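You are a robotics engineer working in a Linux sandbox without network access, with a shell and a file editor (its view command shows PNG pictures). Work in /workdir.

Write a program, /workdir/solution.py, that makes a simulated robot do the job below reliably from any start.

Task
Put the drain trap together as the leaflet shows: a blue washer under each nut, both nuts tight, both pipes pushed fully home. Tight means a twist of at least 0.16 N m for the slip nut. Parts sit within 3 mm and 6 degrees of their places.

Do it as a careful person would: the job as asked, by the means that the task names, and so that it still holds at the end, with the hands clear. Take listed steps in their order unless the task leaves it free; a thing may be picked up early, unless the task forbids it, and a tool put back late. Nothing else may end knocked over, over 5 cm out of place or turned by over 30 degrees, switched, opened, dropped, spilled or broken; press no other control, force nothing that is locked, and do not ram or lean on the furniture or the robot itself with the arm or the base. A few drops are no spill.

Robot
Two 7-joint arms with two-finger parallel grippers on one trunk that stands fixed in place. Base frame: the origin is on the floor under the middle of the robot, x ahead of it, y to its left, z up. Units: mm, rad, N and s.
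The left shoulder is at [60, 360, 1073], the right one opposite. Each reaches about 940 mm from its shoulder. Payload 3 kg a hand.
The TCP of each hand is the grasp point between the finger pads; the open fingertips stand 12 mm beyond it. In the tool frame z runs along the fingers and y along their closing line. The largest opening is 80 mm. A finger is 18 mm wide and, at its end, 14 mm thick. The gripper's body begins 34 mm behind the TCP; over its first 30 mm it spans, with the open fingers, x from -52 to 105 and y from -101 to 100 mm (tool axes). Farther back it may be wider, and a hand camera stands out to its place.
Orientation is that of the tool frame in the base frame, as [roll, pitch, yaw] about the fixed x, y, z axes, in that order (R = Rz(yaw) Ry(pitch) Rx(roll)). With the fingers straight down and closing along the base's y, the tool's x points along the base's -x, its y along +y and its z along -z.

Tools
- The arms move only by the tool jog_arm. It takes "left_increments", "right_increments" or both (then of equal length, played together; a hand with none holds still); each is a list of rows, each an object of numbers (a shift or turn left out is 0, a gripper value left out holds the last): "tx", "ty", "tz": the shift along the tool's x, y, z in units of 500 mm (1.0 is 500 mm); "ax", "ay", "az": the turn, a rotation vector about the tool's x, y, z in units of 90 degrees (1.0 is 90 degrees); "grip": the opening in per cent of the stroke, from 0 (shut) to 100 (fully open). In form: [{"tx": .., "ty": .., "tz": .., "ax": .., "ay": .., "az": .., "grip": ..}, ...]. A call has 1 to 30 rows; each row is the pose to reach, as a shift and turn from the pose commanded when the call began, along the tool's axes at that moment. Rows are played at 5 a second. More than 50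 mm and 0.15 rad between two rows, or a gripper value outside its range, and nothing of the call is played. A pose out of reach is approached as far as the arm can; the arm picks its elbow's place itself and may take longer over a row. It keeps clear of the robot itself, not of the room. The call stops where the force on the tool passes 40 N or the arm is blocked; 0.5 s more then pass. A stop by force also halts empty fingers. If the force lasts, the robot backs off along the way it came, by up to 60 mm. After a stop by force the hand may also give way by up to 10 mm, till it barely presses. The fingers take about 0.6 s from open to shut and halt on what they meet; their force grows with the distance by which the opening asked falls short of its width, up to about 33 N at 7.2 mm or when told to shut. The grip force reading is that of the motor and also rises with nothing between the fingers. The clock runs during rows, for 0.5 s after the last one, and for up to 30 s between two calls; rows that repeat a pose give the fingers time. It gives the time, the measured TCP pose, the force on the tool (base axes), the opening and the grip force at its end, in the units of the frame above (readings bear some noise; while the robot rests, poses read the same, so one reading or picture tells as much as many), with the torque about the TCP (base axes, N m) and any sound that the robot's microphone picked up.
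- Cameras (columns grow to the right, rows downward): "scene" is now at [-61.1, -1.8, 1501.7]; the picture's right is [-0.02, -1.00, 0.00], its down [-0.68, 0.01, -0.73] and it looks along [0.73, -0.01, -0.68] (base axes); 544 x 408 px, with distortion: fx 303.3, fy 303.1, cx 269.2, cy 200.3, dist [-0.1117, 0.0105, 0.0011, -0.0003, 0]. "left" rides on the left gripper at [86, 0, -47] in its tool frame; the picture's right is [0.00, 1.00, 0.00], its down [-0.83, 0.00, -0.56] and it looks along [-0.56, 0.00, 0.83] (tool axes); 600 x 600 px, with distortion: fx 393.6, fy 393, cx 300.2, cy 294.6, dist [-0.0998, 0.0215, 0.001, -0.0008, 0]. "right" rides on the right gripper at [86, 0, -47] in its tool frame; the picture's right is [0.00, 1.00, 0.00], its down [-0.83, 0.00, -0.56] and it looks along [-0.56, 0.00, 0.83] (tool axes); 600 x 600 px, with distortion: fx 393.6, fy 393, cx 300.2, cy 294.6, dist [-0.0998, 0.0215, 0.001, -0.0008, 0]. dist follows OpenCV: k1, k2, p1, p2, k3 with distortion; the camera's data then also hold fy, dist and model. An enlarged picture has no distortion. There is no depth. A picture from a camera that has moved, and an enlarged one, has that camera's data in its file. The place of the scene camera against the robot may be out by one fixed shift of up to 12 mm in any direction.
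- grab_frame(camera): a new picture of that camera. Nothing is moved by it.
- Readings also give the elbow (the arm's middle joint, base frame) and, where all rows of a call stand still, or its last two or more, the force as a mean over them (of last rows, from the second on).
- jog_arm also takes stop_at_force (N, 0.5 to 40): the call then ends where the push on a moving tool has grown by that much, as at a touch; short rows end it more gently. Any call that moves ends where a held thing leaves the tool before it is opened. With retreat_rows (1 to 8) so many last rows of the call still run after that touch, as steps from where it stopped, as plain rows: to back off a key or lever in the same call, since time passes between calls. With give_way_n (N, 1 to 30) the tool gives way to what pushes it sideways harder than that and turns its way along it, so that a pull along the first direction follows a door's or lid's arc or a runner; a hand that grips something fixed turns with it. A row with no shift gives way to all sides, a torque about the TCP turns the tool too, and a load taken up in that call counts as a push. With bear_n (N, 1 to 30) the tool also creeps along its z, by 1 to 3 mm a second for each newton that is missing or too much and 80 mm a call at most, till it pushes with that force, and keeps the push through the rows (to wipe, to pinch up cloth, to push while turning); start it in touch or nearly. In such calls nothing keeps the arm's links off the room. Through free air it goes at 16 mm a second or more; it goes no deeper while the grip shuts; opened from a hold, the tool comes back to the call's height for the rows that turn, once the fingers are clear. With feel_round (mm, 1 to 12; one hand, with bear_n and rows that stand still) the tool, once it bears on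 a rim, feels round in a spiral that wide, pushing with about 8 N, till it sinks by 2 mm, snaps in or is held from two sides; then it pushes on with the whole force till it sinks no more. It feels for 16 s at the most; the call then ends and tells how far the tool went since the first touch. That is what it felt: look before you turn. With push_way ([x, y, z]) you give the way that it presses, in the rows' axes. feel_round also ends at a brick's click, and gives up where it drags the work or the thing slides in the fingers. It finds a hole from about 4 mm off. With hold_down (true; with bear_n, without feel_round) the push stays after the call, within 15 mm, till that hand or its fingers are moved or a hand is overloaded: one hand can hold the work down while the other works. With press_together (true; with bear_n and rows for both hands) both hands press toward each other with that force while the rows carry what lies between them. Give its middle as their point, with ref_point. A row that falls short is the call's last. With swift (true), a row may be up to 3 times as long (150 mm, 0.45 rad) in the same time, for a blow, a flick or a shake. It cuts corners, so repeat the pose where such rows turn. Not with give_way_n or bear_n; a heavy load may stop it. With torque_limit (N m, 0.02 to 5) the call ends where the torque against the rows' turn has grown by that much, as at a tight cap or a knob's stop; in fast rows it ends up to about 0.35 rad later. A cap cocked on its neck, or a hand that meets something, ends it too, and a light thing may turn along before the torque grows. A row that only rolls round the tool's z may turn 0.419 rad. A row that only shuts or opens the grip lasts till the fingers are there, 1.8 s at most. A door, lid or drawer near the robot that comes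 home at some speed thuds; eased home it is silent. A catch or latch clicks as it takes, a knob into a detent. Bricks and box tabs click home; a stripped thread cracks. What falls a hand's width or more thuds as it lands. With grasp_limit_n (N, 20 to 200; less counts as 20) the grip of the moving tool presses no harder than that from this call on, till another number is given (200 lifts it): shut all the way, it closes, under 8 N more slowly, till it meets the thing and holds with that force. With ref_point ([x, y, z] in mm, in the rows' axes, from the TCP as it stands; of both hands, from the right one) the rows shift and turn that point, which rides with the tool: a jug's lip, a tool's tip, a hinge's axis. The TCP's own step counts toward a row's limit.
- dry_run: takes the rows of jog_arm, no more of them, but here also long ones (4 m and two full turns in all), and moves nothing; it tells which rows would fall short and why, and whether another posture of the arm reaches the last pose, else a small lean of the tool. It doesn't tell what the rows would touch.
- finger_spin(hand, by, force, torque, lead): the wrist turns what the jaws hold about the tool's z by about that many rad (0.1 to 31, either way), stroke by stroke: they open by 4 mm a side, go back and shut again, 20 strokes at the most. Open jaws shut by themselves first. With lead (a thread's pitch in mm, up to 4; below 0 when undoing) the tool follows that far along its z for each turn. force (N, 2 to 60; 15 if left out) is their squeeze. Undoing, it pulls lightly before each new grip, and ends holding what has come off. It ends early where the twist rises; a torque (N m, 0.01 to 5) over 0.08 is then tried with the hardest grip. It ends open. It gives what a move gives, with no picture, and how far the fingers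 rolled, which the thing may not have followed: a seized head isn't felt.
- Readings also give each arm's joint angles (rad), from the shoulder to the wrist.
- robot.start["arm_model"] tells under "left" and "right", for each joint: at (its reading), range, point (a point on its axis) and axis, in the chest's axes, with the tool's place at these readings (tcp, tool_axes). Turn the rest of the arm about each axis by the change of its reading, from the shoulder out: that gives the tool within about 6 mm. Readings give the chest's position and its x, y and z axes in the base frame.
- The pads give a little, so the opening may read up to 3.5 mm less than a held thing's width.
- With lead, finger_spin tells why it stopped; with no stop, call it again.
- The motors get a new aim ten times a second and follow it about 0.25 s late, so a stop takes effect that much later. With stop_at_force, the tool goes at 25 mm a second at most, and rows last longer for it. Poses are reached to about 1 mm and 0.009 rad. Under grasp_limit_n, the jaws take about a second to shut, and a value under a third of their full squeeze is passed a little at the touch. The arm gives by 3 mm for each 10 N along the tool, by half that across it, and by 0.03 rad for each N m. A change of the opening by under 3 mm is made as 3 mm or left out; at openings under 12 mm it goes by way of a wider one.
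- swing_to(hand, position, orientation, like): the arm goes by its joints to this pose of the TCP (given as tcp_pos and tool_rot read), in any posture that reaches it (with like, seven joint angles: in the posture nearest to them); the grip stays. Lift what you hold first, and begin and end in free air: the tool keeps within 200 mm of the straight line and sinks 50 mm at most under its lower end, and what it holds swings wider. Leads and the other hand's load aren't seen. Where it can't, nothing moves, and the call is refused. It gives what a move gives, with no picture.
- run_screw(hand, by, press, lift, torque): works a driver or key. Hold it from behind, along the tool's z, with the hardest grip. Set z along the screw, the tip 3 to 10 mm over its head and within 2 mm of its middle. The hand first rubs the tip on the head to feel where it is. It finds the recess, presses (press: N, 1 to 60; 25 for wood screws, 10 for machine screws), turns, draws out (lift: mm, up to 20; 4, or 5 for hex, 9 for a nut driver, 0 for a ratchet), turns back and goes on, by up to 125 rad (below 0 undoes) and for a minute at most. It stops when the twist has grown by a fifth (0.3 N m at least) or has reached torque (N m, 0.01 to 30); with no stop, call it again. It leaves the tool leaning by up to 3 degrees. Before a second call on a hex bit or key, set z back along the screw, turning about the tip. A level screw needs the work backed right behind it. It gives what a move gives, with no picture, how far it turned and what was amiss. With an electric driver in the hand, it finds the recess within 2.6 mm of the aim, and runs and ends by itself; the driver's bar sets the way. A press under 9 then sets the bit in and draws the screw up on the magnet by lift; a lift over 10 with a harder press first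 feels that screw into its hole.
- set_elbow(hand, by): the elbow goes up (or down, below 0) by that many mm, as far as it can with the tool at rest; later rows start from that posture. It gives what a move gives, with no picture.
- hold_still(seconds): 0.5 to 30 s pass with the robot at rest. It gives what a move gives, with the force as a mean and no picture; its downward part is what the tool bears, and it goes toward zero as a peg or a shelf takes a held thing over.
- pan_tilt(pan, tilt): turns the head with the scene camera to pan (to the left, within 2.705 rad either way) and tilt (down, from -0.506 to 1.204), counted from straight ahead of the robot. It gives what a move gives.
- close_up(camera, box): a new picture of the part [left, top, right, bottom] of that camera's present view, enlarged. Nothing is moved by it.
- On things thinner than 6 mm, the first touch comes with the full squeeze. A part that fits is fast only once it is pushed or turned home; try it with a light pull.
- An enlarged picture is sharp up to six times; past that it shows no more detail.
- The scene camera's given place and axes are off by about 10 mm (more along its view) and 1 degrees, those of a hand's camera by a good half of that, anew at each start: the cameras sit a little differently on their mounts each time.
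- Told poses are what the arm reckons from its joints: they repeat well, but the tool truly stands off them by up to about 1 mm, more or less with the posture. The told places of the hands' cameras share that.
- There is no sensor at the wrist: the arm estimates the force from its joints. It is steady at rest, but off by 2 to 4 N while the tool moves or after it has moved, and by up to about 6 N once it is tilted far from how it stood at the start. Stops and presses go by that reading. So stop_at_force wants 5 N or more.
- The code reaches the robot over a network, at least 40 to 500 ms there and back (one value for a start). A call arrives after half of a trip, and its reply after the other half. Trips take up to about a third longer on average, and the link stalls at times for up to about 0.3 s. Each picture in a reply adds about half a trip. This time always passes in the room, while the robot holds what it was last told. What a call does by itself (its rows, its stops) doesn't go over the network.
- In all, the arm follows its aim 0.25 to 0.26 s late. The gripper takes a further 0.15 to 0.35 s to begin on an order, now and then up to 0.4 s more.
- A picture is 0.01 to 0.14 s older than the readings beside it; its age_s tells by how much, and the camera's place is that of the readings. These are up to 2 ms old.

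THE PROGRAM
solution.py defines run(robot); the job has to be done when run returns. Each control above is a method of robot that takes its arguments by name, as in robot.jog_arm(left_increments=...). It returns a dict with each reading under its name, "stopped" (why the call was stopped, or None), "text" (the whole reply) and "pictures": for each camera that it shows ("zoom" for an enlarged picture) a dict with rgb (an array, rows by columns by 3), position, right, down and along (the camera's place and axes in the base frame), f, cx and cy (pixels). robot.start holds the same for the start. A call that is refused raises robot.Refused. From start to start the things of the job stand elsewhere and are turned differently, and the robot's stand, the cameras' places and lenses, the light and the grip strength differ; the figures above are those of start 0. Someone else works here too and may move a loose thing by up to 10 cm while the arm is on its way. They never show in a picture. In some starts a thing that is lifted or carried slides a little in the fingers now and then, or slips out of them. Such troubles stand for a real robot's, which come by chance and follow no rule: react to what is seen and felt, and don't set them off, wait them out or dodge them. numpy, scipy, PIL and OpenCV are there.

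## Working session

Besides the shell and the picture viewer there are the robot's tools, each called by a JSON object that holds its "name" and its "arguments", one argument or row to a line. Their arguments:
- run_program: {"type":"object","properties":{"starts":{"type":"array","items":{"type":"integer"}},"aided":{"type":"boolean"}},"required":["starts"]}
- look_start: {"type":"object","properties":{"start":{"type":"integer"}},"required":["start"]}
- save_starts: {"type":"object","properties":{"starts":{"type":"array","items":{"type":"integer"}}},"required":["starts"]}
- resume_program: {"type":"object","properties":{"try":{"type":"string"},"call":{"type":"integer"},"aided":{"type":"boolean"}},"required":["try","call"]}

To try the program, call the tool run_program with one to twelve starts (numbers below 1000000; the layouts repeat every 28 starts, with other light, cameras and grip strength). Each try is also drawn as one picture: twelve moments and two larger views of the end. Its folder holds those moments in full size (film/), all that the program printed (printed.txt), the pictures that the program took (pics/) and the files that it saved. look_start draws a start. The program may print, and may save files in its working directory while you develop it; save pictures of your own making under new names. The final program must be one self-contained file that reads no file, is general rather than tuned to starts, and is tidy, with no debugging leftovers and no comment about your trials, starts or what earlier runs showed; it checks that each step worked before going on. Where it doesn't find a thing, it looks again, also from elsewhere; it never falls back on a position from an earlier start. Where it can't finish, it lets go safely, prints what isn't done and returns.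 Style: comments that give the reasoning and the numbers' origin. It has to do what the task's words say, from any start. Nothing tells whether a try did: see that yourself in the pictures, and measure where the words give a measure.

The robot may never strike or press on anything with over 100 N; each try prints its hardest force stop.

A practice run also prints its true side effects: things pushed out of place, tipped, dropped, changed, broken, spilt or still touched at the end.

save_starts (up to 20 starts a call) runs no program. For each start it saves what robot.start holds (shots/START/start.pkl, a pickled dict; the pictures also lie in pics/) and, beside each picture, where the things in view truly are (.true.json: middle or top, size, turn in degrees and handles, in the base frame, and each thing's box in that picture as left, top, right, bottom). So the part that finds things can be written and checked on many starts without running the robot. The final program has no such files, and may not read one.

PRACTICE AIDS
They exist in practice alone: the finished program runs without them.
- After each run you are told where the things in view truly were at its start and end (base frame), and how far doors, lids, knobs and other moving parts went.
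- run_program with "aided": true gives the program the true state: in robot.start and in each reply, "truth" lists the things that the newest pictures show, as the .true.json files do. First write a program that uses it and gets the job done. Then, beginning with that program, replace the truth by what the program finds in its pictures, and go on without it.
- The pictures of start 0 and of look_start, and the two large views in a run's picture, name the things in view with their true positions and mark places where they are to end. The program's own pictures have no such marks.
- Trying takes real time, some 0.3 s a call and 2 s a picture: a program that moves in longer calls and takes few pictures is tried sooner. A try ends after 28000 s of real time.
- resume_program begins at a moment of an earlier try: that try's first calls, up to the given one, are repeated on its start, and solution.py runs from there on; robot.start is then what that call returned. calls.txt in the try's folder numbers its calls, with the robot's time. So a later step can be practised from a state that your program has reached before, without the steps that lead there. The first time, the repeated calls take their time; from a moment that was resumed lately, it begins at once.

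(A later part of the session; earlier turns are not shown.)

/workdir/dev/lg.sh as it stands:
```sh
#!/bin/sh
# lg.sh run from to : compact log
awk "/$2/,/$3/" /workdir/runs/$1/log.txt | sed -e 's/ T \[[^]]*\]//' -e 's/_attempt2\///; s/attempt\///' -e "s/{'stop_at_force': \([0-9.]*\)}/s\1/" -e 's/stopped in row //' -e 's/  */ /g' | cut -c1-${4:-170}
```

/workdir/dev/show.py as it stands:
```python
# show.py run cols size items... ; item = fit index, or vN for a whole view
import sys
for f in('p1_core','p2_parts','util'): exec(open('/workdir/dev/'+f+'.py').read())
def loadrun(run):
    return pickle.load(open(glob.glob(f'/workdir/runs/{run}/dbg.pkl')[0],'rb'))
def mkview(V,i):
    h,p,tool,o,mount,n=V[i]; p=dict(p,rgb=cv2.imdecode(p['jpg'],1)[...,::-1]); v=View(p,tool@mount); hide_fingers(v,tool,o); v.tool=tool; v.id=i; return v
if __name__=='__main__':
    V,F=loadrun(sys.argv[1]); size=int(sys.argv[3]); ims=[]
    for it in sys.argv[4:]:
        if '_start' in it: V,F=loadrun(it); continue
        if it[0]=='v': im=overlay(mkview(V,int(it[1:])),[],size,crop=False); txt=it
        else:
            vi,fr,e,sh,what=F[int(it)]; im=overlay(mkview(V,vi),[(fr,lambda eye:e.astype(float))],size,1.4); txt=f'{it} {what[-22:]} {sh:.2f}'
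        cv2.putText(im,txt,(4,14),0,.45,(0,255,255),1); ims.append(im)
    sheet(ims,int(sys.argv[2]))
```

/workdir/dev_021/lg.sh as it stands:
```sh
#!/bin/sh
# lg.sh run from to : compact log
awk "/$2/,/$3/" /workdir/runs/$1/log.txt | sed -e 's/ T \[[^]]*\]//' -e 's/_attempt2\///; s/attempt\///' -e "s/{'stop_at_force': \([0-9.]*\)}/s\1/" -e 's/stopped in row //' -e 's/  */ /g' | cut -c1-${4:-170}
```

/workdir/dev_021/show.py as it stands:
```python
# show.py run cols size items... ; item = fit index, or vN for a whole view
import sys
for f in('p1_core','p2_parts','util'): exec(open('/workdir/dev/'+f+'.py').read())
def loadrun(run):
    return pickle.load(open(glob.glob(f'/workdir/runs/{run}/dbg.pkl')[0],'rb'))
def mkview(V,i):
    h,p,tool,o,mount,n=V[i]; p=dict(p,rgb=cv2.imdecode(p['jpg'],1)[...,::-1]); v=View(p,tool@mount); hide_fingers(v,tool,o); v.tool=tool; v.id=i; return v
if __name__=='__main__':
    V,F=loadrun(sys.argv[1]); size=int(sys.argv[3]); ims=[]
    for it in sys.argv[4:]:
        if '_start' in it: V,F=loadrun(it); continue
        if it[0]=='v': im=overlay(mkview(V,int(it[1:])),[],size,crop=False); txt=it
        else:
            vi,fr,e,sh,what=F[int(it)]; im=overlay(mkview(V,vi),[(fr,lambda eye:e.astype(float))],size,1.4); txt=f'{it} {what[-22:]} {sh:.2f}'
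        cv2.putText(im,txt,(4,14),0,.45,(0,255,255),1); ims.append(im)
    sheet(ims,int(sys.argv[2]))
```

```bash
cd /workdir/dev && ./lg.sh 026_start49 "DROP outlet" "END" 170 | awk '/pick\/grip/{p=1} p' | grep -v "cannot follow" | head -42; grep "TRUE outlet" ../runs/026_start55/log.txt | tail -1; grep find_parts ../runs/026_start55/log.txt | sed -n 3p; python3 show.py 026_start51 4 380 64 72 026_start55 v63 v64
```

```text
 338 995.7 fit/take/pick/grip r [741.9, -181.4, 787.0] y52.4 t11.1 F [0.9, -0.1, -1.1] E [331.9, -231.8, 1199.9] o 36.2 43.6 ['stops so far: 1, the hardest at 40 N']
 339 997.7 pick/lift/rise/move r [738.1, -178.1, 836.9] y52.4 t11.1 F [2.3, 0.5, -0.5] E [318.1, -236.0, 1229.1] o 36.2 43.7 ['stops so far: 1, the hardest at 40 N']
 TRUE outlet elbow [718.0, -223.0, 864.0] yaw 54.0 tilt 162 [793.0, 934.0]
 TRUE outlet elbow [718.0, -223.0, 863.0] yaw 54.0 tilt 162 [793.0, 934.0]
 fit 98 view 84 outlet_elbow [ 770.91 -296.06 802.32] d [ 0.17 1.52 -9.28] axis [-46.77 31.74] yaw 53.9 share 0.56
 fit 99 view 84 outlet_elbow [ 774.85 -282.59 857.06] d [ 4.11 14.99 45.46] axis [-41.64 39.13] yaw 48.8 share 0.63
 341 1004.9 <genexpr>/hand_over/park/move l [460.7, 430.7, 1113.9] y-0.1 t0.3 F [0.5, -0.8, -0.2] E [5.1, 301.1, 1388.9] o 79.9 0.1 ['stops so far: 1, the hardest at 40 N
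 343 1013.4 hand_over/_xtravel/travel/move r [641.9, -63.4, 1009.9] y180.3 t48.1 F [-0.4, -0.5, 0.4] E [265.9, -341.1, 1325.3] o 36.0 43.4 ['stops so far: 1, the hardest 
 TRUE outlet elbow [697.0, -60.0, 1017.0] yaw -155.0 tilt 136 [939.0, 1095.0]
 344 1016.2 hand_over/_xtravel/travel/move r [618.2, -37.0, 1028.1] y210.5 t62.3 F [-0.7, 0.3, 0.7] E [297.0, -457.1, 1276.0] o 36.0 44.2 ['stops so far: 1, the hardest a
 TRUE outlet elbow [665.0, -25.0, 1056.0] yaw -137.0 tilt 138 [1000.0, 1113.0]
 346 1018.9 hand_over/_xtravel/travel/move r [618.1, -36.2, 1027.8] y210.5 t62.3 F [-1.1, 0.2, 0.5] E [298.9, -461.0, 1271.0] o 36.0 43.7 ['stops so far: 1, the hardest a
 TRUE outlet elbow [665.0, -24.0, 1056.0] yaw -137.0 tilt 138 [1000.0, 1113.0]
 347 1023.4 take/<genexpr>/hand_over/move l [670.3, 175.1, 1148.1] y18.5 t62.4 F [-0.5, 0.2, 1.9] E [255.2, 390.9, 1333.0] o 53.8 0.1 ['stops so far: 1, the hardest at 40
 fit 100 view 85 outlet_elbow [ 631.19 66.12 1101.09] d [ 1.58 -4.32 5.27] axis [ 25.68 -26.47] yaw -136.6 share 0.64
 fit 101 view 85 outlet_elbow [ 620.65 78.08 1083.43] d [ -8.96 7.64 -12.39] axis [ 31.98 -33.84] yaw -137.1 share 0.65
 fit 102 view 85 outlet_elbow [ 627.23 70.42 1095.8 ] d [-2.38 -0.01 -0.02] axis [ 27.98 -28.9 ] yaw -136.4 share 0.66
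 349 1029.1 take/<genexpr>/hand_over/move l [645.3, 99.5, 1105.9] y21.7 t62.7 F [-1.4, -1.5, 1.7] E [248.0, 372.0, 1340.0] o 53.8 0.0 ['stops so far: 1, the hardest at 40
 350 1032.1 take/<genexpr>/hand_over/feel l s11.0 [635.2, 65.5, 1087.1] y21.7 t62.6 F [-1.6, -1.5, 2.1] E [249.8, 361.8, 1339.1] o 53.8 0.1 ['stops so far: 1, the hardest
 351 1033.8 take/<genexpr>/hand_over/grip l [635.2, 65.6, 1087.1] y21.7 t62.6 F [-1.5, -1.5, 2.1] E [249.8, 361.8, 1339.1] o 23.9 0.1 ['stops so far: 1, the hardest at 40
 352 1035.4 take/<genexpr>/hand_over/grip l [635.2, 65.6, 1087.1] y21.7 t62.6 F [-1.5, -1.6, 2.1] E [249.8, 361.8, 1339.1] o 53.8 0.1 ['stops so far: 1, the hardest at 40
 353 1038.1 take/<genexpr>/hand_over/move l [666.9, 177.2, 1147.3] y21.7 t62.6 F [-1.2, -2.0, 3.2] E [249.0, 391.9, 1337.0] o 53.8 0.2 ['stops so far: 1, the hardest at 4
PRINT the second hand did not close on the outlet elbow
 354 1039.6 let_go/lift/rise/move r [633.9, -51.8, 1040.5] y210.5 t62.3 F [-0.7, -0.2, 0.7] E [304.9, -481.1, 1252.0] o 36.0 44.6 ['stops so far: 1, the hardest at 40 N']
 TRUE outlet elbow [681.0, -40.0, 1069.0] yaw -137.0 tilt 138 [1012.0, 1126.0]
 355 1044.2 travel/make_room/park/move l [459.6, 429.7, 1112.5] y0.0 t0.4 F [0.8, -0.8, 0.7] E [4.8, 300.1, 1389.0] o 79.9 0.1 ['stops so far: 1, the hardest at 40 N']
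 TRUE outlet elbow [680.0, -40.0, 1069.0] yaw -137.0 tilt 138 [1012.0, 1126.0]
 356 1045.8 put_back/_xtravel/travel/move/tuck_in r {'hand': 'right', 'by': 300} [634.2, -51.9, 1040.6] y210.6 t61.9 F [-1.3, 1.0, -0.6] E [295.1, -453.1, 1280.0] o 36.0 
 TRUE outlet elbow [681.0, -40.0, 1069.0] yaw -137.0 tilt 139 [1012.0, 1126.0]
 357 1052.6 put_back/_xtravel/travel/move r [639.6, -10.5, 946.8] y57.3 t37.8 F [0.3, 0.1, -1.3] E [341.0, -281.1, 1220.0] o 36.0 43.8 ['stops so far: 1, the hardest at 4
 TRUE outlet elbow [629.0, -65.0, 955.0] yaw 45.0 tilt 122 [895.0, 1016.0]
 358 1056.8 put_back/_xtravel/travel/move r [630.9, -2.4, 831.5] y0.1 t40.1 F [1.1, 0.4, -2.0] E [353.0, -216.0, 1052.1] o 36.0 44.5 ['right hand out of reach, approached
 TRUE outlet elbow [601.0, -14.0, 877.0] yaw 0.0 tilt 155 [802.0, 952.0]
 359 1057.9 put_back/_xtravel/travel/move r [631.2, -2.4, 831.8] y0.1 t40.1 F [1.3, 0.3, -1.7] E [353.0, -216.0, 1052.1] o 36.0 43.9 ['right hand out of reach, approached
 TRUE outlet elbow [601.0, -14.0, 877.0] yaw 0.0 tilt 156 [802.0, 952.0]
PRINT the right hand fell short of its aim
 360 1059.8 let_go/lift/rise/move r [627.5, -5.0, 882.0] y0.1 t40.1 F [2.0, -0.3, -2.1] E [356.0, -231.2, 1122.2] o 36.0 43.9 ['stops so far: 1, the hardest at 40 N']
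 TRUE outlet elbow [597.0, -17.0, 927.0] yaw 0.0 tilt 156 [852.0, 1002.0]
 361 1062.7 put_back/_xtravel/travel/move r [631.0, -3.2, 832.1] y0.1 t40.1 F [1.0, -0.3, -1.4] E [356.0, -222.0, 1074.1] o 36.0 44.1 ['right hand out of reach, approache
 TRUE outlet elbow [601.0, -15.0, 877.0] yaw 0.0 tilt 156 [802.0, 952.0]
 362 1063.8 put_back/_xtravel/travel/move r [632.5, -2.4, 832.5] y0.1 t39.9 F [1.0, -0.4, -1.1] E [354.0, -218.1, 1058.0] o 36.0 44.3 ['right hand out of reach, approache
 TRUE outlet elbow [602.0, -15.0, 878.0] yaw 0.0 tilt 156 [803.0, 953.0]
      TRUE outlet elbow [807.0, -93.0, 785.0] yaw -111.0 tilt 47 [702.0, 868.0]
find_parts [63, 64, 65, 66] 59s
```

View /workdir/pics/m.png

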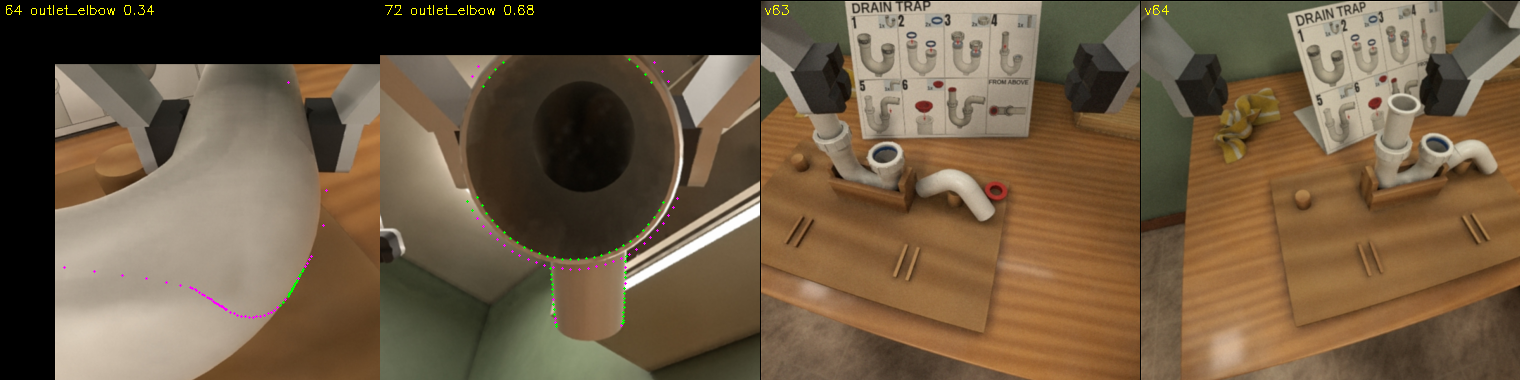

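```bash
cd /workdir/dev && cat mk.sh && wc -l p*.py && ls && cat p6_job.py
```

```text
#!/bin/sh
cd /workdir/dev; cat p1_core.py p2_parts.py p3_find.py p4_arms.py p5_plan.py p6_job.py "$@" > ../solution.py; python3 -m py_compile ../solution.py; wc -l ../solution.py
  313 p1_core.py
  156 p2_parts.py
  213 p3_find.py
  182 p4_arms.py
  373 p5_plan.py
  586 p6_job.py
 1823 total
b3.py
base.py
bundle2.py
dbg.py
dims.py
e1.py
e2.py
e3.py
e4.py
e5.py
e6.py
e7.py
e8.py
ed.py
finger.pkl
finger2.pkl
fingerba.py
fingerba2.py
lastv.py
lg.sh
mk.sh
p1_core.py
p2_parts.py
p3_find.py
p4_arms.py
p5_plan.py
p6_job.py
show.py
st1.py
st2.py
t10.py
t2h.py
tdrop.py
tf2.py
tf3.py
tf4.py
tf5.py
tf6.py
tfind.py
tl.py
tplan.py
trake.py
trake2.py
tsim.py
util.py
x_drop.py
x_inj.py
x_noise.py
x_two.py
# ---------------------------------------------------------------------------
# The job
# ---------------------------------------------------------------------------

# The leaflet's steps. Of a pair the low mouth goes first, while the hand still clears the high one.
# The elbow turns freely in its mouth, so its direction is checked when all else is done.
STEPS = [("fit", BLUE_WASHER, "low"), ("fit", BLUE_WASHER, "high"),
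         ("fit", NUT, "low"), ("tighten", NUT, "low"), ("fit", NUT, "high"), ("tighten", NUT, "high"),
         ("fit", TAILPIECE, "high"), ("fit", ELBOW, "low"), ("fit", RED_WASHER, "high"), ("align", ELBOW, "low")]
ATTEMPTS = 7
AMPLE = 10.0  # mm of room round the hand; a fitted pipe may lean by half of that
SQUEEZE = 14.0  # mm by which the fingers are told to close past a part: their full force
TOUCH = 7.0  # N: just over the force reading's error in motion
PUSH = 11.0  # N: with the stop's delay about 15, and a pipe begins to slide in the fingers at 25
TWIST = 0.4  # N m: the 0.16 that is asked for, and room for the reading's error of 0.2


class Load:
    """A part in a hand. hold is the tool's pose in the part's frame, home where the part can be put down."""

    def __init__(self, part, arm, home):
        self.part, self.kind, self.arm, self.home = part, part.kind, arm, home
        self.hold = inverse(part.frame) @ arm.tool

    def follow(self):
        self.part.frame = self.arm.tool @ inverse(self.hold)

    @property
    def skin(self):
        return carry(inverse(self.hold), self.kind.skin)

    @property
    def held(self):
        return abs(self.arm.opening - (self.kind.width - 1.5)) < 3  # the pads give by about 1.5 mm


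def level(part):
    """One picture gives a tilt to a degree or two; a part with under five lies flat."""
    axis = part.frame[:3, 2]
    if part.kind.symmetric and abs(axis[2]) > 0.996:
        part.frame = turned(part.frame, bringing(axis, np.sign(axis[2]) * Z), part.middle)


class Job:
    def __init__(self, robot):
        readings = dict(robot.start)
        self.robot, self.arms = robot, [Arm(robot, readings, hand) for hand in HANDS]
        self.scene, self.load, self.todo = None, None, list(STEPS)
        self.failures = collections.Counter()

    # Getting about

    def other(self, arm):
        return self.arms[arm is self.arms[0]]

    def park(self, arm):
        aside = pose(arm.shoulder + [400, 70 * arm.side, 40], DOWN)
        if gap(arm.aim, aside)[0] > 20:
            arm.move(*self.scene.way(arm, aside, STROKE), opening=STROKE)

    def make_room(self, arm, tool):
        """The other arm steps aside, unless it is two hands' widths away."""
        other = self.other(arm)
        if min(arm.side * (end[1, 3] - other.aim[1, 3]) for end in (arm.aim, tool)) < 390 or self.load:
            self.park(other)

    def can_reach(self, arm, *tools):
        for tool in tools:
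            self.make_room(arm, tool)
        return arm.can_follow(*tools)

    def travel(self, arm, tool, opening=None):
        self.make_room(arm, tool)
        skin = self.load.skin if self.load else None
        arm.move(*self.scene.way(arm, tool, max(opening or 0, arm.opening), skin), opening=opening)

    def rise(self, arm, height=HOVER):
        arm.move(arm.drawn_in(over(arm.aim, height)), step=13)

    # Looking

    def first_look(self):
        """Calibrate the cameras and find the bend, from well above anything on a table."""
        shots = {arm: [(self.robot.start["pictures"][arm.hand], arm.tool, arm.opening)] for arm in self.arms}
        for ahead, aside, yaw in ((620, 230, 15), (700, 330, 50), (620, 170, -10), (740, 400, 80)):
            views = []
            for arm in sorted(self.arms, key=lambda arm: arm.side * arm.aim[1, 3]):
                arm.move(pose([ahead, aside * arm.side, 1140], attitude(-yaw * arm.side)), opening=STROKE)
            for arm in self.arms:
                shots[arm].append((arm.picture(), arm.tool, arm.opening))
                arm.calibrate([picture for picture, _, _ in shots[arm]])
                views += [arm.view(*shot) for shot in shots[arm][1:]]
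            bench = find_bench(views) if len(views) > 2 else None
            if bench is not None:
                self.scene = Scene(bench)
                return views
        raise Trouble("the trap bend was not found")

    def survey(self, views=()):
        """Find the parts that are still loose, looking from more and more places until all are found."""
        views, wanted = list(views), [kind for action, kind, _ in self.todo if action == "fit"]
        places = [(-170, 200, 380, 15), (-30, 290, 340, 70), (-150, 60, 330, 0), (0, 150, 330, 90),
                  (-150, 330, 380, -20), (-300, 200, 380, 0)]
        for ahead, aside, above, yaw in places[bool(views):] if wanted else []:
            for arm in sorted(self.arms, key=lambda arm: -arm.aim[0, 3]):
                place = carry(self.scene.bench, [ahead, aside * arm.side, above])
                self.travel(arm, arm.drawn_in(pose(place, attitude(-yaw * arm.side))), STROKE)
                views.append(arm.look())
            if len(views) > 2:
                self.scene.loose = [Part(*found) for found in find_parts(views, self.scene, wanted)]
                if len(self.scene.loose) == len(wanted):
                    break

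    def measure(self, views, parts, doubt, tilt):
        """Refit some parts as one body that may be out by doubt (mm) and tilt (degrees).

        Returns the share of its outline that is seen, or 0 if it isn't there.
        """
        kind, before = parts[0].kind, parts[0].frame
        model = outline(parts, self.scene.parts + ([self.load.part] if self.load else []))
        frame = search(views[-1], model, [before], grid(span(doubt, 1), span(doubt, 1), span(2, 2)), 3.0)
        loose = 3 * [min(doubt, 2)] + [tilt, tilt, 0 if kind.symmetric else tilt]
        frame, share = fit(views, model, frame, loose, pivot=kind.middle)
        if share < CONFIRMED:
            return 0
        for part in parts:
            part.frame = frame @ inverse(before) @ part.frame
        return share

    def look_at_mouth(self, view, which):
        """The bend has some play in its cradle. It keeps its height, of which one picture is unsure by 2 mm."""
        scene, stack = self.scene, self.scene.stacks[which]
        if not self.measure([view], stack, 5, 0):
            return False
        scene.levels.append(stack[0].frame[2, 3] - MOUTH_HEIGHTS[which])
        scene.bench[2, 3] = np.mean(scene.levels)
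        for part in stack:
            part.frame = shifted(part.frame, Z * (scene.bench[2, 3] - scene.levels[-1]))
        return True

    def check_ends(self, view, part, share):
        """From afar, a part that has fallen over can be taken the wrong way round."""
        frame, part.frame = part.frame, part.frame @ part.kind.swap
        if self.measure([view], [part], 6, 4) > share + 0.02:
            raise Askew(f"the {part.kind.name} lies the other way round")
        part.frame = frame

    def look_at_load(self):
        """Measure the hold anew: a part can slide between the pads, and turn about their closing line."""
        load, kind = self.load, self.load.kind
        view, tool = load.arm.look(), load.arm.tool
        if not load.held:
            raise Trouble(f"the {kind.name} is not in the fingers")
        load.part.frame = before = tool @ inverse(load.hold)
        model, loose = outline([load.part], self.scene.parts), [2, 2, 2, 4, 4, 0 if kind.symmetric else 4]
        frame, share = fit([view], model, before, loose, pivot=load.hold[:3, 3])
        # A pose that is far off is only tried if no near one fits well, and has to fit clearly better.
        for swings, slides, handicap in ((span(27, 9), span(12, 1), 0), (span(63, 9), span(24, 1.5), 0.1)):
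            for swing in swings:
                frames = [turned(before, about(tool[:3, 1], swing + more), tool[:3, 3]) for more in span(3, 3)]
                slid = search(view, model, frames, grid(slides, [0], slides) @ tool[:3, :3].T, 3.0)
                slid, seen = fit([view], model, slid, loose, pivot=load.hold[:3, 3])
                if seen - handicap > share:
                    frame, share = slid, seen - handicap
            if share > 0.7:
                break
        if share < 0.7 * CONFIRMED:
            raise Trouble(f"the {kind.name} is not seen in the fingers")
        load.part.frame, load.hold = frame, inverse(frame) @ tool
        return view

    def look_at_elbow(self, arm, elbow):
        """Let go in its mouth, the elbow tips toward its outlet by up to 4 degrees, and it turns freely."""
        view, seat, rim = arm.look(), self.scene.seat(ELBOW, "low"), SOCKET * Z
        frames = [seat @ turned(pose(), about(Z, self.swing(elbow) + more) @ about(Y, tip), rim)
                  for more in span(30, 1) for tip in (1, 3.5)]
        elbow.frame = search(view, outline([elbow], self.scene.parts), frames, grid(*3 * [span(1.5, 1.5)]), 3.0)
        return self.measure([view], [elbow], 1, 3)

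    def swing(self, elbow):
        """By how many degrees the outlet points aside."""
        outlet = (inverse(self.scene.seat(ELBOW, "low")) @ elbow.frame)[:3, 0]
        return np.degrees(np.arctan2(outlet[1], outlet[0]))

    def seated(self, part, which):
        """Whether a part sits as it should when let go: a nut on top of its thread, the others home."""
        off, pipe = inverse(self.scene.seat(part.kind, which)) @ part.frame, part.kind in PIPES.values()
        aside = np.hypot(*carry(off, SOCKET * Z * pipe)[:2])
        above = off[2, 3] - (NUT_SEATS - NUT_RESTS) * (part.kind is NUT)
        # The pipes lean by up to 4 degrees in their mouths. A washer that hangs on its rim leans by nearly 4.
        return angle(off[:3, 2], Z) < (7 if pipe else 2.5) and aside < 4 and -5 < above < 2.5

    # Handling

    def take(self, parts, which):
        """Get the handiest of some like parts into a hand, with a hold that suits the mouth."""
        kind = parts[0].kind
        for part in parts:
            level(part)
        for plan in (grasps, any_grasps):
            for grasp in plan(self.scene, self.arms, parts, which)[:40]:
                onward = [] if grasp.goal is None else [shifted(grasp.goal, (ENTRY[kind] + 20) * Z), grasp.goal]
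                if self.can_reach(grasp.arm, over(grasp.tool), grasp.tool, over(grasp.tool), *onward):
                    self.pick(grasp.part, which, grasp.arm, grasp.tool, grasp.opening)
                    if onward or any(self.hand_over(which) for _ in range(3)):
                        return
                    raise Trouble(f"the {kind.name} could not be brought into a fitting hold")
        raise Trouble(f"no grasp reaches the {kind.name}")

    def pick(self, part, which, arm, tool, opening):
        kind, hold = part.kind, inverse(part.frame) @ tool
        self.travel(arm, over(tool), opening)
        for height in (20, None):
            view = arm.look()
            share = self.measure([view], [part], 6, 4)
            if height and part.fallen:
                self.check_ends(view, part, share)
            if not share:
                raise Trouble(f"the {kind.name} is no longer where it was seen")
            level(part)
            if height:
                arm.move(over(part.frame @ hold, height), step=10)
        if kind not in PIPES.values() and self.seated(part, which):
            raise Askew(f"from near by, the {kind.name} sits right after all")
        tool = part.frame @ hold
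        for _ in range(16):  # on the trap, the fingers have to shut above what the part lies on
            if self.scene.from_trap(carry(tool, finger_points(kind.width - 2))).min() < 1:
                tool = shifted(tool, Z / 4)
        if arm.feel(tool, TOUCH, 5) and gap(arm.tool, tool)[0] > np.clip(kind.height / 3, 3, 6):
            raise Trouble(f"the fingers met something beside the {kind.name}")
        arm.grip(kind.width - SQUEEZE)
        self.load = Load(part, arm, self.scene.free_place() if part.fallen else part.frame)
        if not self.load.held:
            raise Trouble(f"the fingers did not close on the {kind.name}")
        self.scene.loose.remove(part)
        if not self.lift():
            raise Askew(f"the {kind.name} is on its thread already")
        self.look_at_load()

    def lift(self):
        """Raise the load. A nut that has caught a thread brings the bend along; it is then set down again."""
        load, arm, scene, start = self.load, self.load.arm, self.scene, self.load.arm.aim
        load.follow()
        mouths = [which for which, stack in scene.stacks.items() if stack[0] in scene.under(load.part)]
        self.rise(arm)
        load.follow()
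        if load.kind is not NUT or not mouths or self.look_at_mouth(arm.look(), mouths[0]):
            return True
        arm.feel(start, PUSH)
        self.release()
        load.part.frame = shifted(scene.seat(NUT, mouths[0]), Z * (NUT_SEATS - NUT_RESTS))
        return False

    def hand_over(self, which):
        """Pass the load to the other hand. True if that one can then fit it."""
        load, kind, giver = self.load, self.load.kind, self.load.arm
        taker, opening, behind = self.other(giver), kind.width + 2 * PLAY, pose(-130 * Z)
        self.park(taker)
        plans = ((frame, hold, fitting)
                 for holds, fitting in zip(onward_holds(self.scene, giver, taker, kind, which), (True, False))
                 for hold in holds[apart(kind, load.hold, holds)][:24]
                 for frame in meetings(self.scene, giver, load.hold, taker, hold)[:6])
        for frame, hold, fitting in plans:
            if giver.can_follow(frame @ load.hold):
                if gap(giver.aim, frame @ load.hold)[0] > 100:  # it may still stand in the taker's way
                    self.travel(giver, frame @ load.hold)
                if taker.can_follow(frame @ hold @ behind, frame @ hold):
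                    break
        else:
            raise Trouble(f"the other hand can't take the {kind.name} over")
        self.travel(giver, frame @ load.hold)
        try:
            taker.move(*self.scene.way(taker, frame @ hold @ behind, STROKE), opening=opening)
            self.look_at_load()
< truncated lines 334-356 >
....kind.width + 4 * PLAY, STROKE)
               and self.scene.room(load.arm, [over(load.arm.aim, 3)], opening + PLAY, [load.part])[0] > 0):
            opening += PLAY
        load.arm.grip(opening)
        self.rise(load.arm)

    def put_back(self):
        """Set the load down at its home or, if the hold doesn't allow that, as flat as it can on a free place."""
        load, arm, scene = self.load, self.load.arm, self.scene
        tools = [frame @ load.hold for frame in stances(load.kind, load.home)]
        each = costs(scene, arm, tools, load.kind.width + PLAY, scene.fitted)
        tool = tools[each.argmin()]
        if each.min() == np.inf:
            tools = [pose(axes=attitude(0, lean)) for lean in (0, 15, -20, -40)]
            tool = min(tools, key=lambda tool: np.ptp(carry(tool, load.skin)[:, 2]))
            body = np.r_[load.skin, finger_points(STROKE), HAND + 5 * Z]
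            tool = shifted(tool, -carry(tool, body)[:, 2].min() * Z)
            tool = scene.free_place(carry(tool, body)) @ tool
        self.travel(arm, over(tool))
        arm.feel(shifted(tool, -2 * Z), TOUCH)
        self.release()

    def let_go(self):
        """Whatever went wrong, end with both hands empty and off the work."""
        if self.load and self.load.held and self.lift():
            self.put_back()
        self.load = None
        for arm in self.arms:
            if arm.aim[2, 3] < self.scene.bench[2, 3] + 300:
                arm.grip(min(arm.opening + 10, STROKE))
                self.rise(arm)

    def lower(self, which):
        """Bring the load over its mouth, line the two up in the same pictures, and lower it until it stops."""
        load, kind, arm, scene = self.load, self.load.kind, self.load.arm, self.scene

        def tool(height):
            return shifted(scene.seat(kind, which), height * Z) @ spin @ load.hold

        def height(points):
            return (carry(arm.tool, points)[..., 2] - scene.seat(kind, which)[2, 3]).min()

        for _, spin in goals(scene, arm, kind, which, load.hold, 4):
            if self.can_reach(arm, arm.drawn_in(tool(ENTRY[kind] + 40)), tool(0)):
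                break
        else:
            raise Trouble(f"the {kind.name} can't be fitted the way it is held")
        self.travel(arm, arm.drawn_in(tool(ENTRY[kind] + 40)))
        doubts = 0
        for then in (20, 4):
            view, base = self.look_at_load(), scene.base(kind, which)
            if view.shows(view.project(carry(base[-1].frame, base[-1].kind.skin[-12:]))).mean() > 0.5:
                seen = self.measure([view], base, 5, 2) if kind is RED_WASHER else self.look_at_mouth(view, which)
                doubts += not seen
            if doubts == 2:
                raise Trouble(f"the {which} mouth does not look as it should")
            arm.move(arm.drawn_in(tool(ENTRY[kind] + then)), step=10)
        start = ENTRY[kind] + 2
        for nudge in [0 * X] + list(1.2 * spokes(5)[[0, 2, 4, 1, 3]]):
            self.look_at_load()
            arm.move(shifted(tool(start), nudge), step=5)
            arm.feel(shifted(tool(-18), nudge), PUSH if kind in PIPES.values() else TOUCH, 2)
            left = height(inverse(load.hold)[:3, 3])
            if kind in (BLUE_WASHER, RED_WASHER):  # the fingertips stop on the rim, and it drops the rest of the way
                left = min(left, height(finger_points(arm.opening)) - ENTRY[kind])
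            if left < 2.4 + (NUT_SEATS - NUT_RESTS) * (kind is NUT):
                return
            # A nut is barely lifted, in case it has caught its thread after all.
            start = min(start, left + 2) if kind is NUT else ENTRY[kind] + 5
            arm.move(shifted(arm.aim, Z * (start - height(inverse(load.hold)[:3, 3]))), step=8)
        raise Trouble(f"the {kind.name} does not go down at the {which} mouth")

    # Parts behind the bend, where no hand can get at them

    def when_due(self, ring):
        """The scene around a ring when its turn comes: the red washer's comes when both pipes are in."""
        scene = copy.copy(self.scene)
        scene.loose = [part for part in scene.loose if part is not ring]
        if ring.kind is RED_WASHER:
            scene.loose, scene.stacks = [], {which: scene.stacks[which] + [Part(kind, scene.seat(kind, which))]
                                             for which, kind in PIPES.items()}
        elif self.load:  # a borrowed pipe goes back to its place
            scene.loose.append(Part(self.load.kind, self.load.home))
        return scene

    def reachable(self, ring, which, spare, shift=0):
        """Whether a hand will get at a ring, so shifted, with some mm to spare."""
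        level(ring)
        scene, there = self.when_due(ring), Part(ring.kind, shifted(ring.frame, shift))
        plan = any_grasps if ring.fallen else grasps
        return any(scene.room(grasp.arm, [grasp.tool, over(grasp.tool)], grasp.opening, scene.under(there)).min() > spare
                   for grasp in plan(scene, self.arms, [there], which))

    def plan_rake(self, ring, which):
        """The shortest clear pull after which the ring can be grasped, and the tool's pose for it."""
        load, skin = self.load, carry(ring.frame, ring.kind.skin)
        shifts = grid([0, -25, -60], load.arm.side * np.arange(0, 250, 30), [0]) @ self.scene.bench[:3, :3].T
        for shift in sorted(shifts, key=np.linalg.norm)[1:]:
            pull = shift + 15 * unit(shift)  # the ring trails the pipe
            if (self.scene.distance(skin + np.linspace(0.1, 1, 15)[:, None, None] * pull, [ring]).min() > 3
                    and self.reachable(ring, which, AMPLE, shift)):
                tool = rake_pose(self.scene, load.arm, load.kind, load.hold, ring, pull)
                if tool is not None and load.arm.can_follow(over(tool, 25), tool, shifted(tool, pull)):
                    return tool, pull
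        return None, None

    def rake(self, ring, which):
        """Draw a ring into reach with the pipe that is in the hand."""
        load, arm = self.load, self.load.arm
        for _ in range(3):
            tool, shift = (None, None) if self.reachable(ring, which, AMPLE - 2) else self.plan_rake(ring, which)
            if tool is None:
                return
            pipe = shifted(tool @ inverse(load.hold), -ring.middle)
            self.travel(arm, shifted(tool, 25 * Z))
            self.measure([self.look_at_load()], [ring], 6, 0)
            tool = shifted(pipe, ring.middle) @ load.hold
            arm.move(shifted(tool, 10 * Z), step=8)
            arm.feel(shifted(tool, -Z), TOUCH, 2)
            start = arm.aim
            arm.feel(shifted(start, shift), PUSH, 5)
            along = np.linspace(0, 1.1, 80)[:, None] * (arm.aim - start)[:3, 3]
            arm.move(shifted(arm.aim, 30 * Z), step=10)
            view = self.look_at_load()
            shifts = (along[:, None] + span(9, 1.5)[:, None] * np.cross(Z, unit(shift))).reshape(-1, 3)
            before, ring.frame = ring.frame, search(view, ring.kind.edges, [ring.frame], shifts, 3.0)
            if not self.measure([view], [ring], 3, 0):
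                ring.frame = before

    # The steps

    def fit(self, kind, which):
        scene = self.scene
        parts = [part for part in scene.loose if part.kind is kind]
        if not parts:
            raise Trouble(f"no {kind.name} was found")
        parts = [part for part in parts if scene.base(kind, which)[-1].distance(part.middle) < 25] or parts
        part = next((part for part in parts if self.seated(part, which)), None)
        if part is None:
            if kind not in PIPES.values() and not any(self.reachable(part, which, 0) for part in parts):
                self.fetch(parts[0], which)
            self.take(parts, which)
            for ring in list(scene.loose):
                if kind in PIPES.values() and ring.kind is RED_WASHER:
                    self.rake(ring, "high")
            part = self.insert(which)
        if kind in (BLUE_WASHER, NUT):
            part.frame = shifted(scene.seat(kind, which), Z * (NUT_SEATS - NUT_RESTS) * (kind is NUT))
        scene.loose.remove(part)
        scene.stacks[which].append(part)

    def insert(self, which):
        part, kind, arm = self.load.part, self.load.kind, self.load.arm
        self.lower(which)
        self.release()
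        if not (self.look_at_elbow(arm, part) if kind is ELBOW else self.measure([arm.look()], [part], 3, 4)):
            raise Trouble(f"the {kind.name} did not stay at the {which} mouth")
        if not self.seated(part, which):
            raise Askew(f"the {kind.name} does not sit right at the {which} mouth")
        return part

    def fetch(self, ring, which):
        """Borrow the pipe on the ring's side of the bend to rake it out."""
        scene = self.scene
        side = "high" if carry(inverse(scene.bench), ring.middle)[1] > MOUTH_SPACING / 4 else "low"
        step = ("fit", PIPES[side], side)
        fitted = step not in self.todo
        if fitted:  # it has to come out again for that
            self.todo.insert(0, step)
            scene.loose.append(scene.stacks[side].pop())
        pipes = [part for part in scene.loose if part.kind is PIPES[side]]
        if pipes:
            self.take(pipes, side)
            self.rake(ring, which)
            if fitted:
                self.insert(side)
                raise Askew(f"the {ring.kind.name} had to be fetched with the {PIPES[side].name}")
            self.put_back()

    def tighten(self, kind, which):
        """Screw the nut down stroke by stroke, until two fresh grips in a row stall at the twist."""
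        scene, nut, travel = self.scene, self.scene.stacks[which][-1], NUT_SEATS - NUT_RESTS

        def tool(spin, height):
            return scene.seat(kind, which) @ pose(height * Z, about(Z, first - spin)) @ hold

        def arc(start, end, pace):
            return [tool(*at) for at in np.linspace(start, end, int(abs(end[0] - start[0]) / pace) + 2)[1:]]

        for _, arm, hold, first, most in strokes(scene, self.arms, which)[:25]:
            if self.can_reach(arm, over(tool(0, travel)), *arc((0, travel), (most, 0), 20)):
                break
        else:
            raise Trouble(f"no hand can turn the nut at the {which} mouth")
        height = (nut.frame - scene.seat(kind, which))[2, 3]
        self.travel(arm, over(tool(0, height)), kind.width + PLAY)
        for then in (20, 12):
            if not self.look_at_mouth(arm.look(), which):
                raise Trouble(f"the nut is not seen on the {which} mouth")
            arm.move(over(tool(0, height), then), step=10)
        arm.feel(tool(0, height), TOUCH, 5)
        fall, spin, stalls = travel / (360 * NUT_TURNS), 0, 0
        left = height / fall
        while stalls < 2 and left > -540:
            # The twist rises within the thread's last 15 degrees; from there on it goes slowly, not to overshoot.
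            sweep, pace = (min(most, left - 20), 7.5) if left > 35 else (min(most, 50), 2)
            back = arc((spin, height), (0, height - 0.5), 20)  # that half millimetre presses it onto the thread
            arm.play(arm.rows([arm.aim] + back, kind.width + PLAY) + arm.rows(back[-1:]) + arm.rows(back[-1:], 0),
                     swift=True)
            if abs(arm.opening - kind.width) > 4:
                raise Trouble(f"the fingers did not close on the nut at the {which} mouth")
            turn = arc((0, height - 0.5), (sweep, max(left - sweep, 0) * fall - 0.5), pace)
            stopped = arm.play(arm.rows(turn), torque_limit=TWIST)
            spin = gap(arm.tool, back[-1])[1]
            stalls = stalls + 1 if stopped and spin < 15 else 0  # the bend's play and the pads' give make up 8
            left -= spin
            height = max(left, 0) * fall
            nut.frame = shifted(scene.seat(kind, which), height * Z)
        arm.grip(kind.width + PLAY)
        self.rise(arm)
        self.measure([arm.look()], [nut], 2, 3)
        height = (nut.frame - scene.seat(kind, which))[2, 3]
        nut.frame = shifted(scene.seat(kind, which), Z * np.clip(height, 0, travel) * (height > 2.5))
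        if stalls < 2 or height > 2.5:
            raise Trouble(f"the nut at the {which} mouth is not down and tight")

    def align(self, kind, which):
        """See that the outlet points straight away from the bend, and turn the elbow if it doesn't."""
        scene, elbow = self.scene, self.scene.stacks[which][-1]
        opening = kind.width + 3 * PLAY
        ways = [(cost + costs(scene, arm, [elbow.frame @ hold], opening, [elbow])[0], arm, hold)
                for arm in self.arms for hold, cost in holds(kind)]
        cost, arm, hold = min(ways, key=first_item)
        if cost == np.inf:
            raise Trouble("no hand can turn the elbow")
        self.travel(arm, over(elbow.frame @ hold), opening)
        for _ in range(4):
            if not self.look_at_elbow(arm, elbow):
                raise Trouble("the elbow is not seen in its mouth")
            swing = self.swing(elbow)
            if abs(swing) < 1.2:  # the outlet's end is then within 2 mm of its place
                return
            arm.move(over(elbow.frame @ hold, 30), step=10)
            arm.feel(elbow.frame @ hold, TOUCH, 5)
            arm.grip(kind.width - 4)
            elbow.frame = turned(elbow.frame, about(Z, -swing), scene.seat(kind, which)[:3, 3])
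            arm.move(elbow.frame @ hold, step=3)
            arm.grip(opening)
            self.rise(arm)
        raise Trouble("the elbow does not stay in line")

    def attempt(self):
        """Do the next step. After a trouble the hands let go and all loose parts are looked for anew."""
        lost = False
        while self.failures[self.todo[0]] < ATTEMPTS:
            action, kind, which = step = self.todo[0]
            try:
                if lost:
                    self.let_go()
                    self.survey()
                getattr(self, action)(kind, which)
                return self.todo.remove(step)
            except Exception as trouble:  # also a call that is refused, or a fit that breaks down
                print(trouble)
                self.failures[step] += 1
                lost = not isinstance(trouble, Askew)
        raise Trouble(f"{ATTEMPTS} attempts failed")

    def run(self):
        try:
            self.survey(self.first_look())
            while self.todo:
                self.attempt()
        except Exception as trouble:
            print(f"Giving up: {trouble}")
        try:
            if self.scene:
                self.let_go()
                for arm in self.arms:
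                    self.park(arm)
        except (Trouble, self.robot.Refused) as trouble:
            print(f"The hands may not be clear: {trouble}")
        for action, kind, which in self.todo:
            print(f"Not done: {action} the {kind.name} at the {which} mouth")
        if not self.todo:
            print("The trap is together.")


def run(robot):
    Job(robot).run()
```

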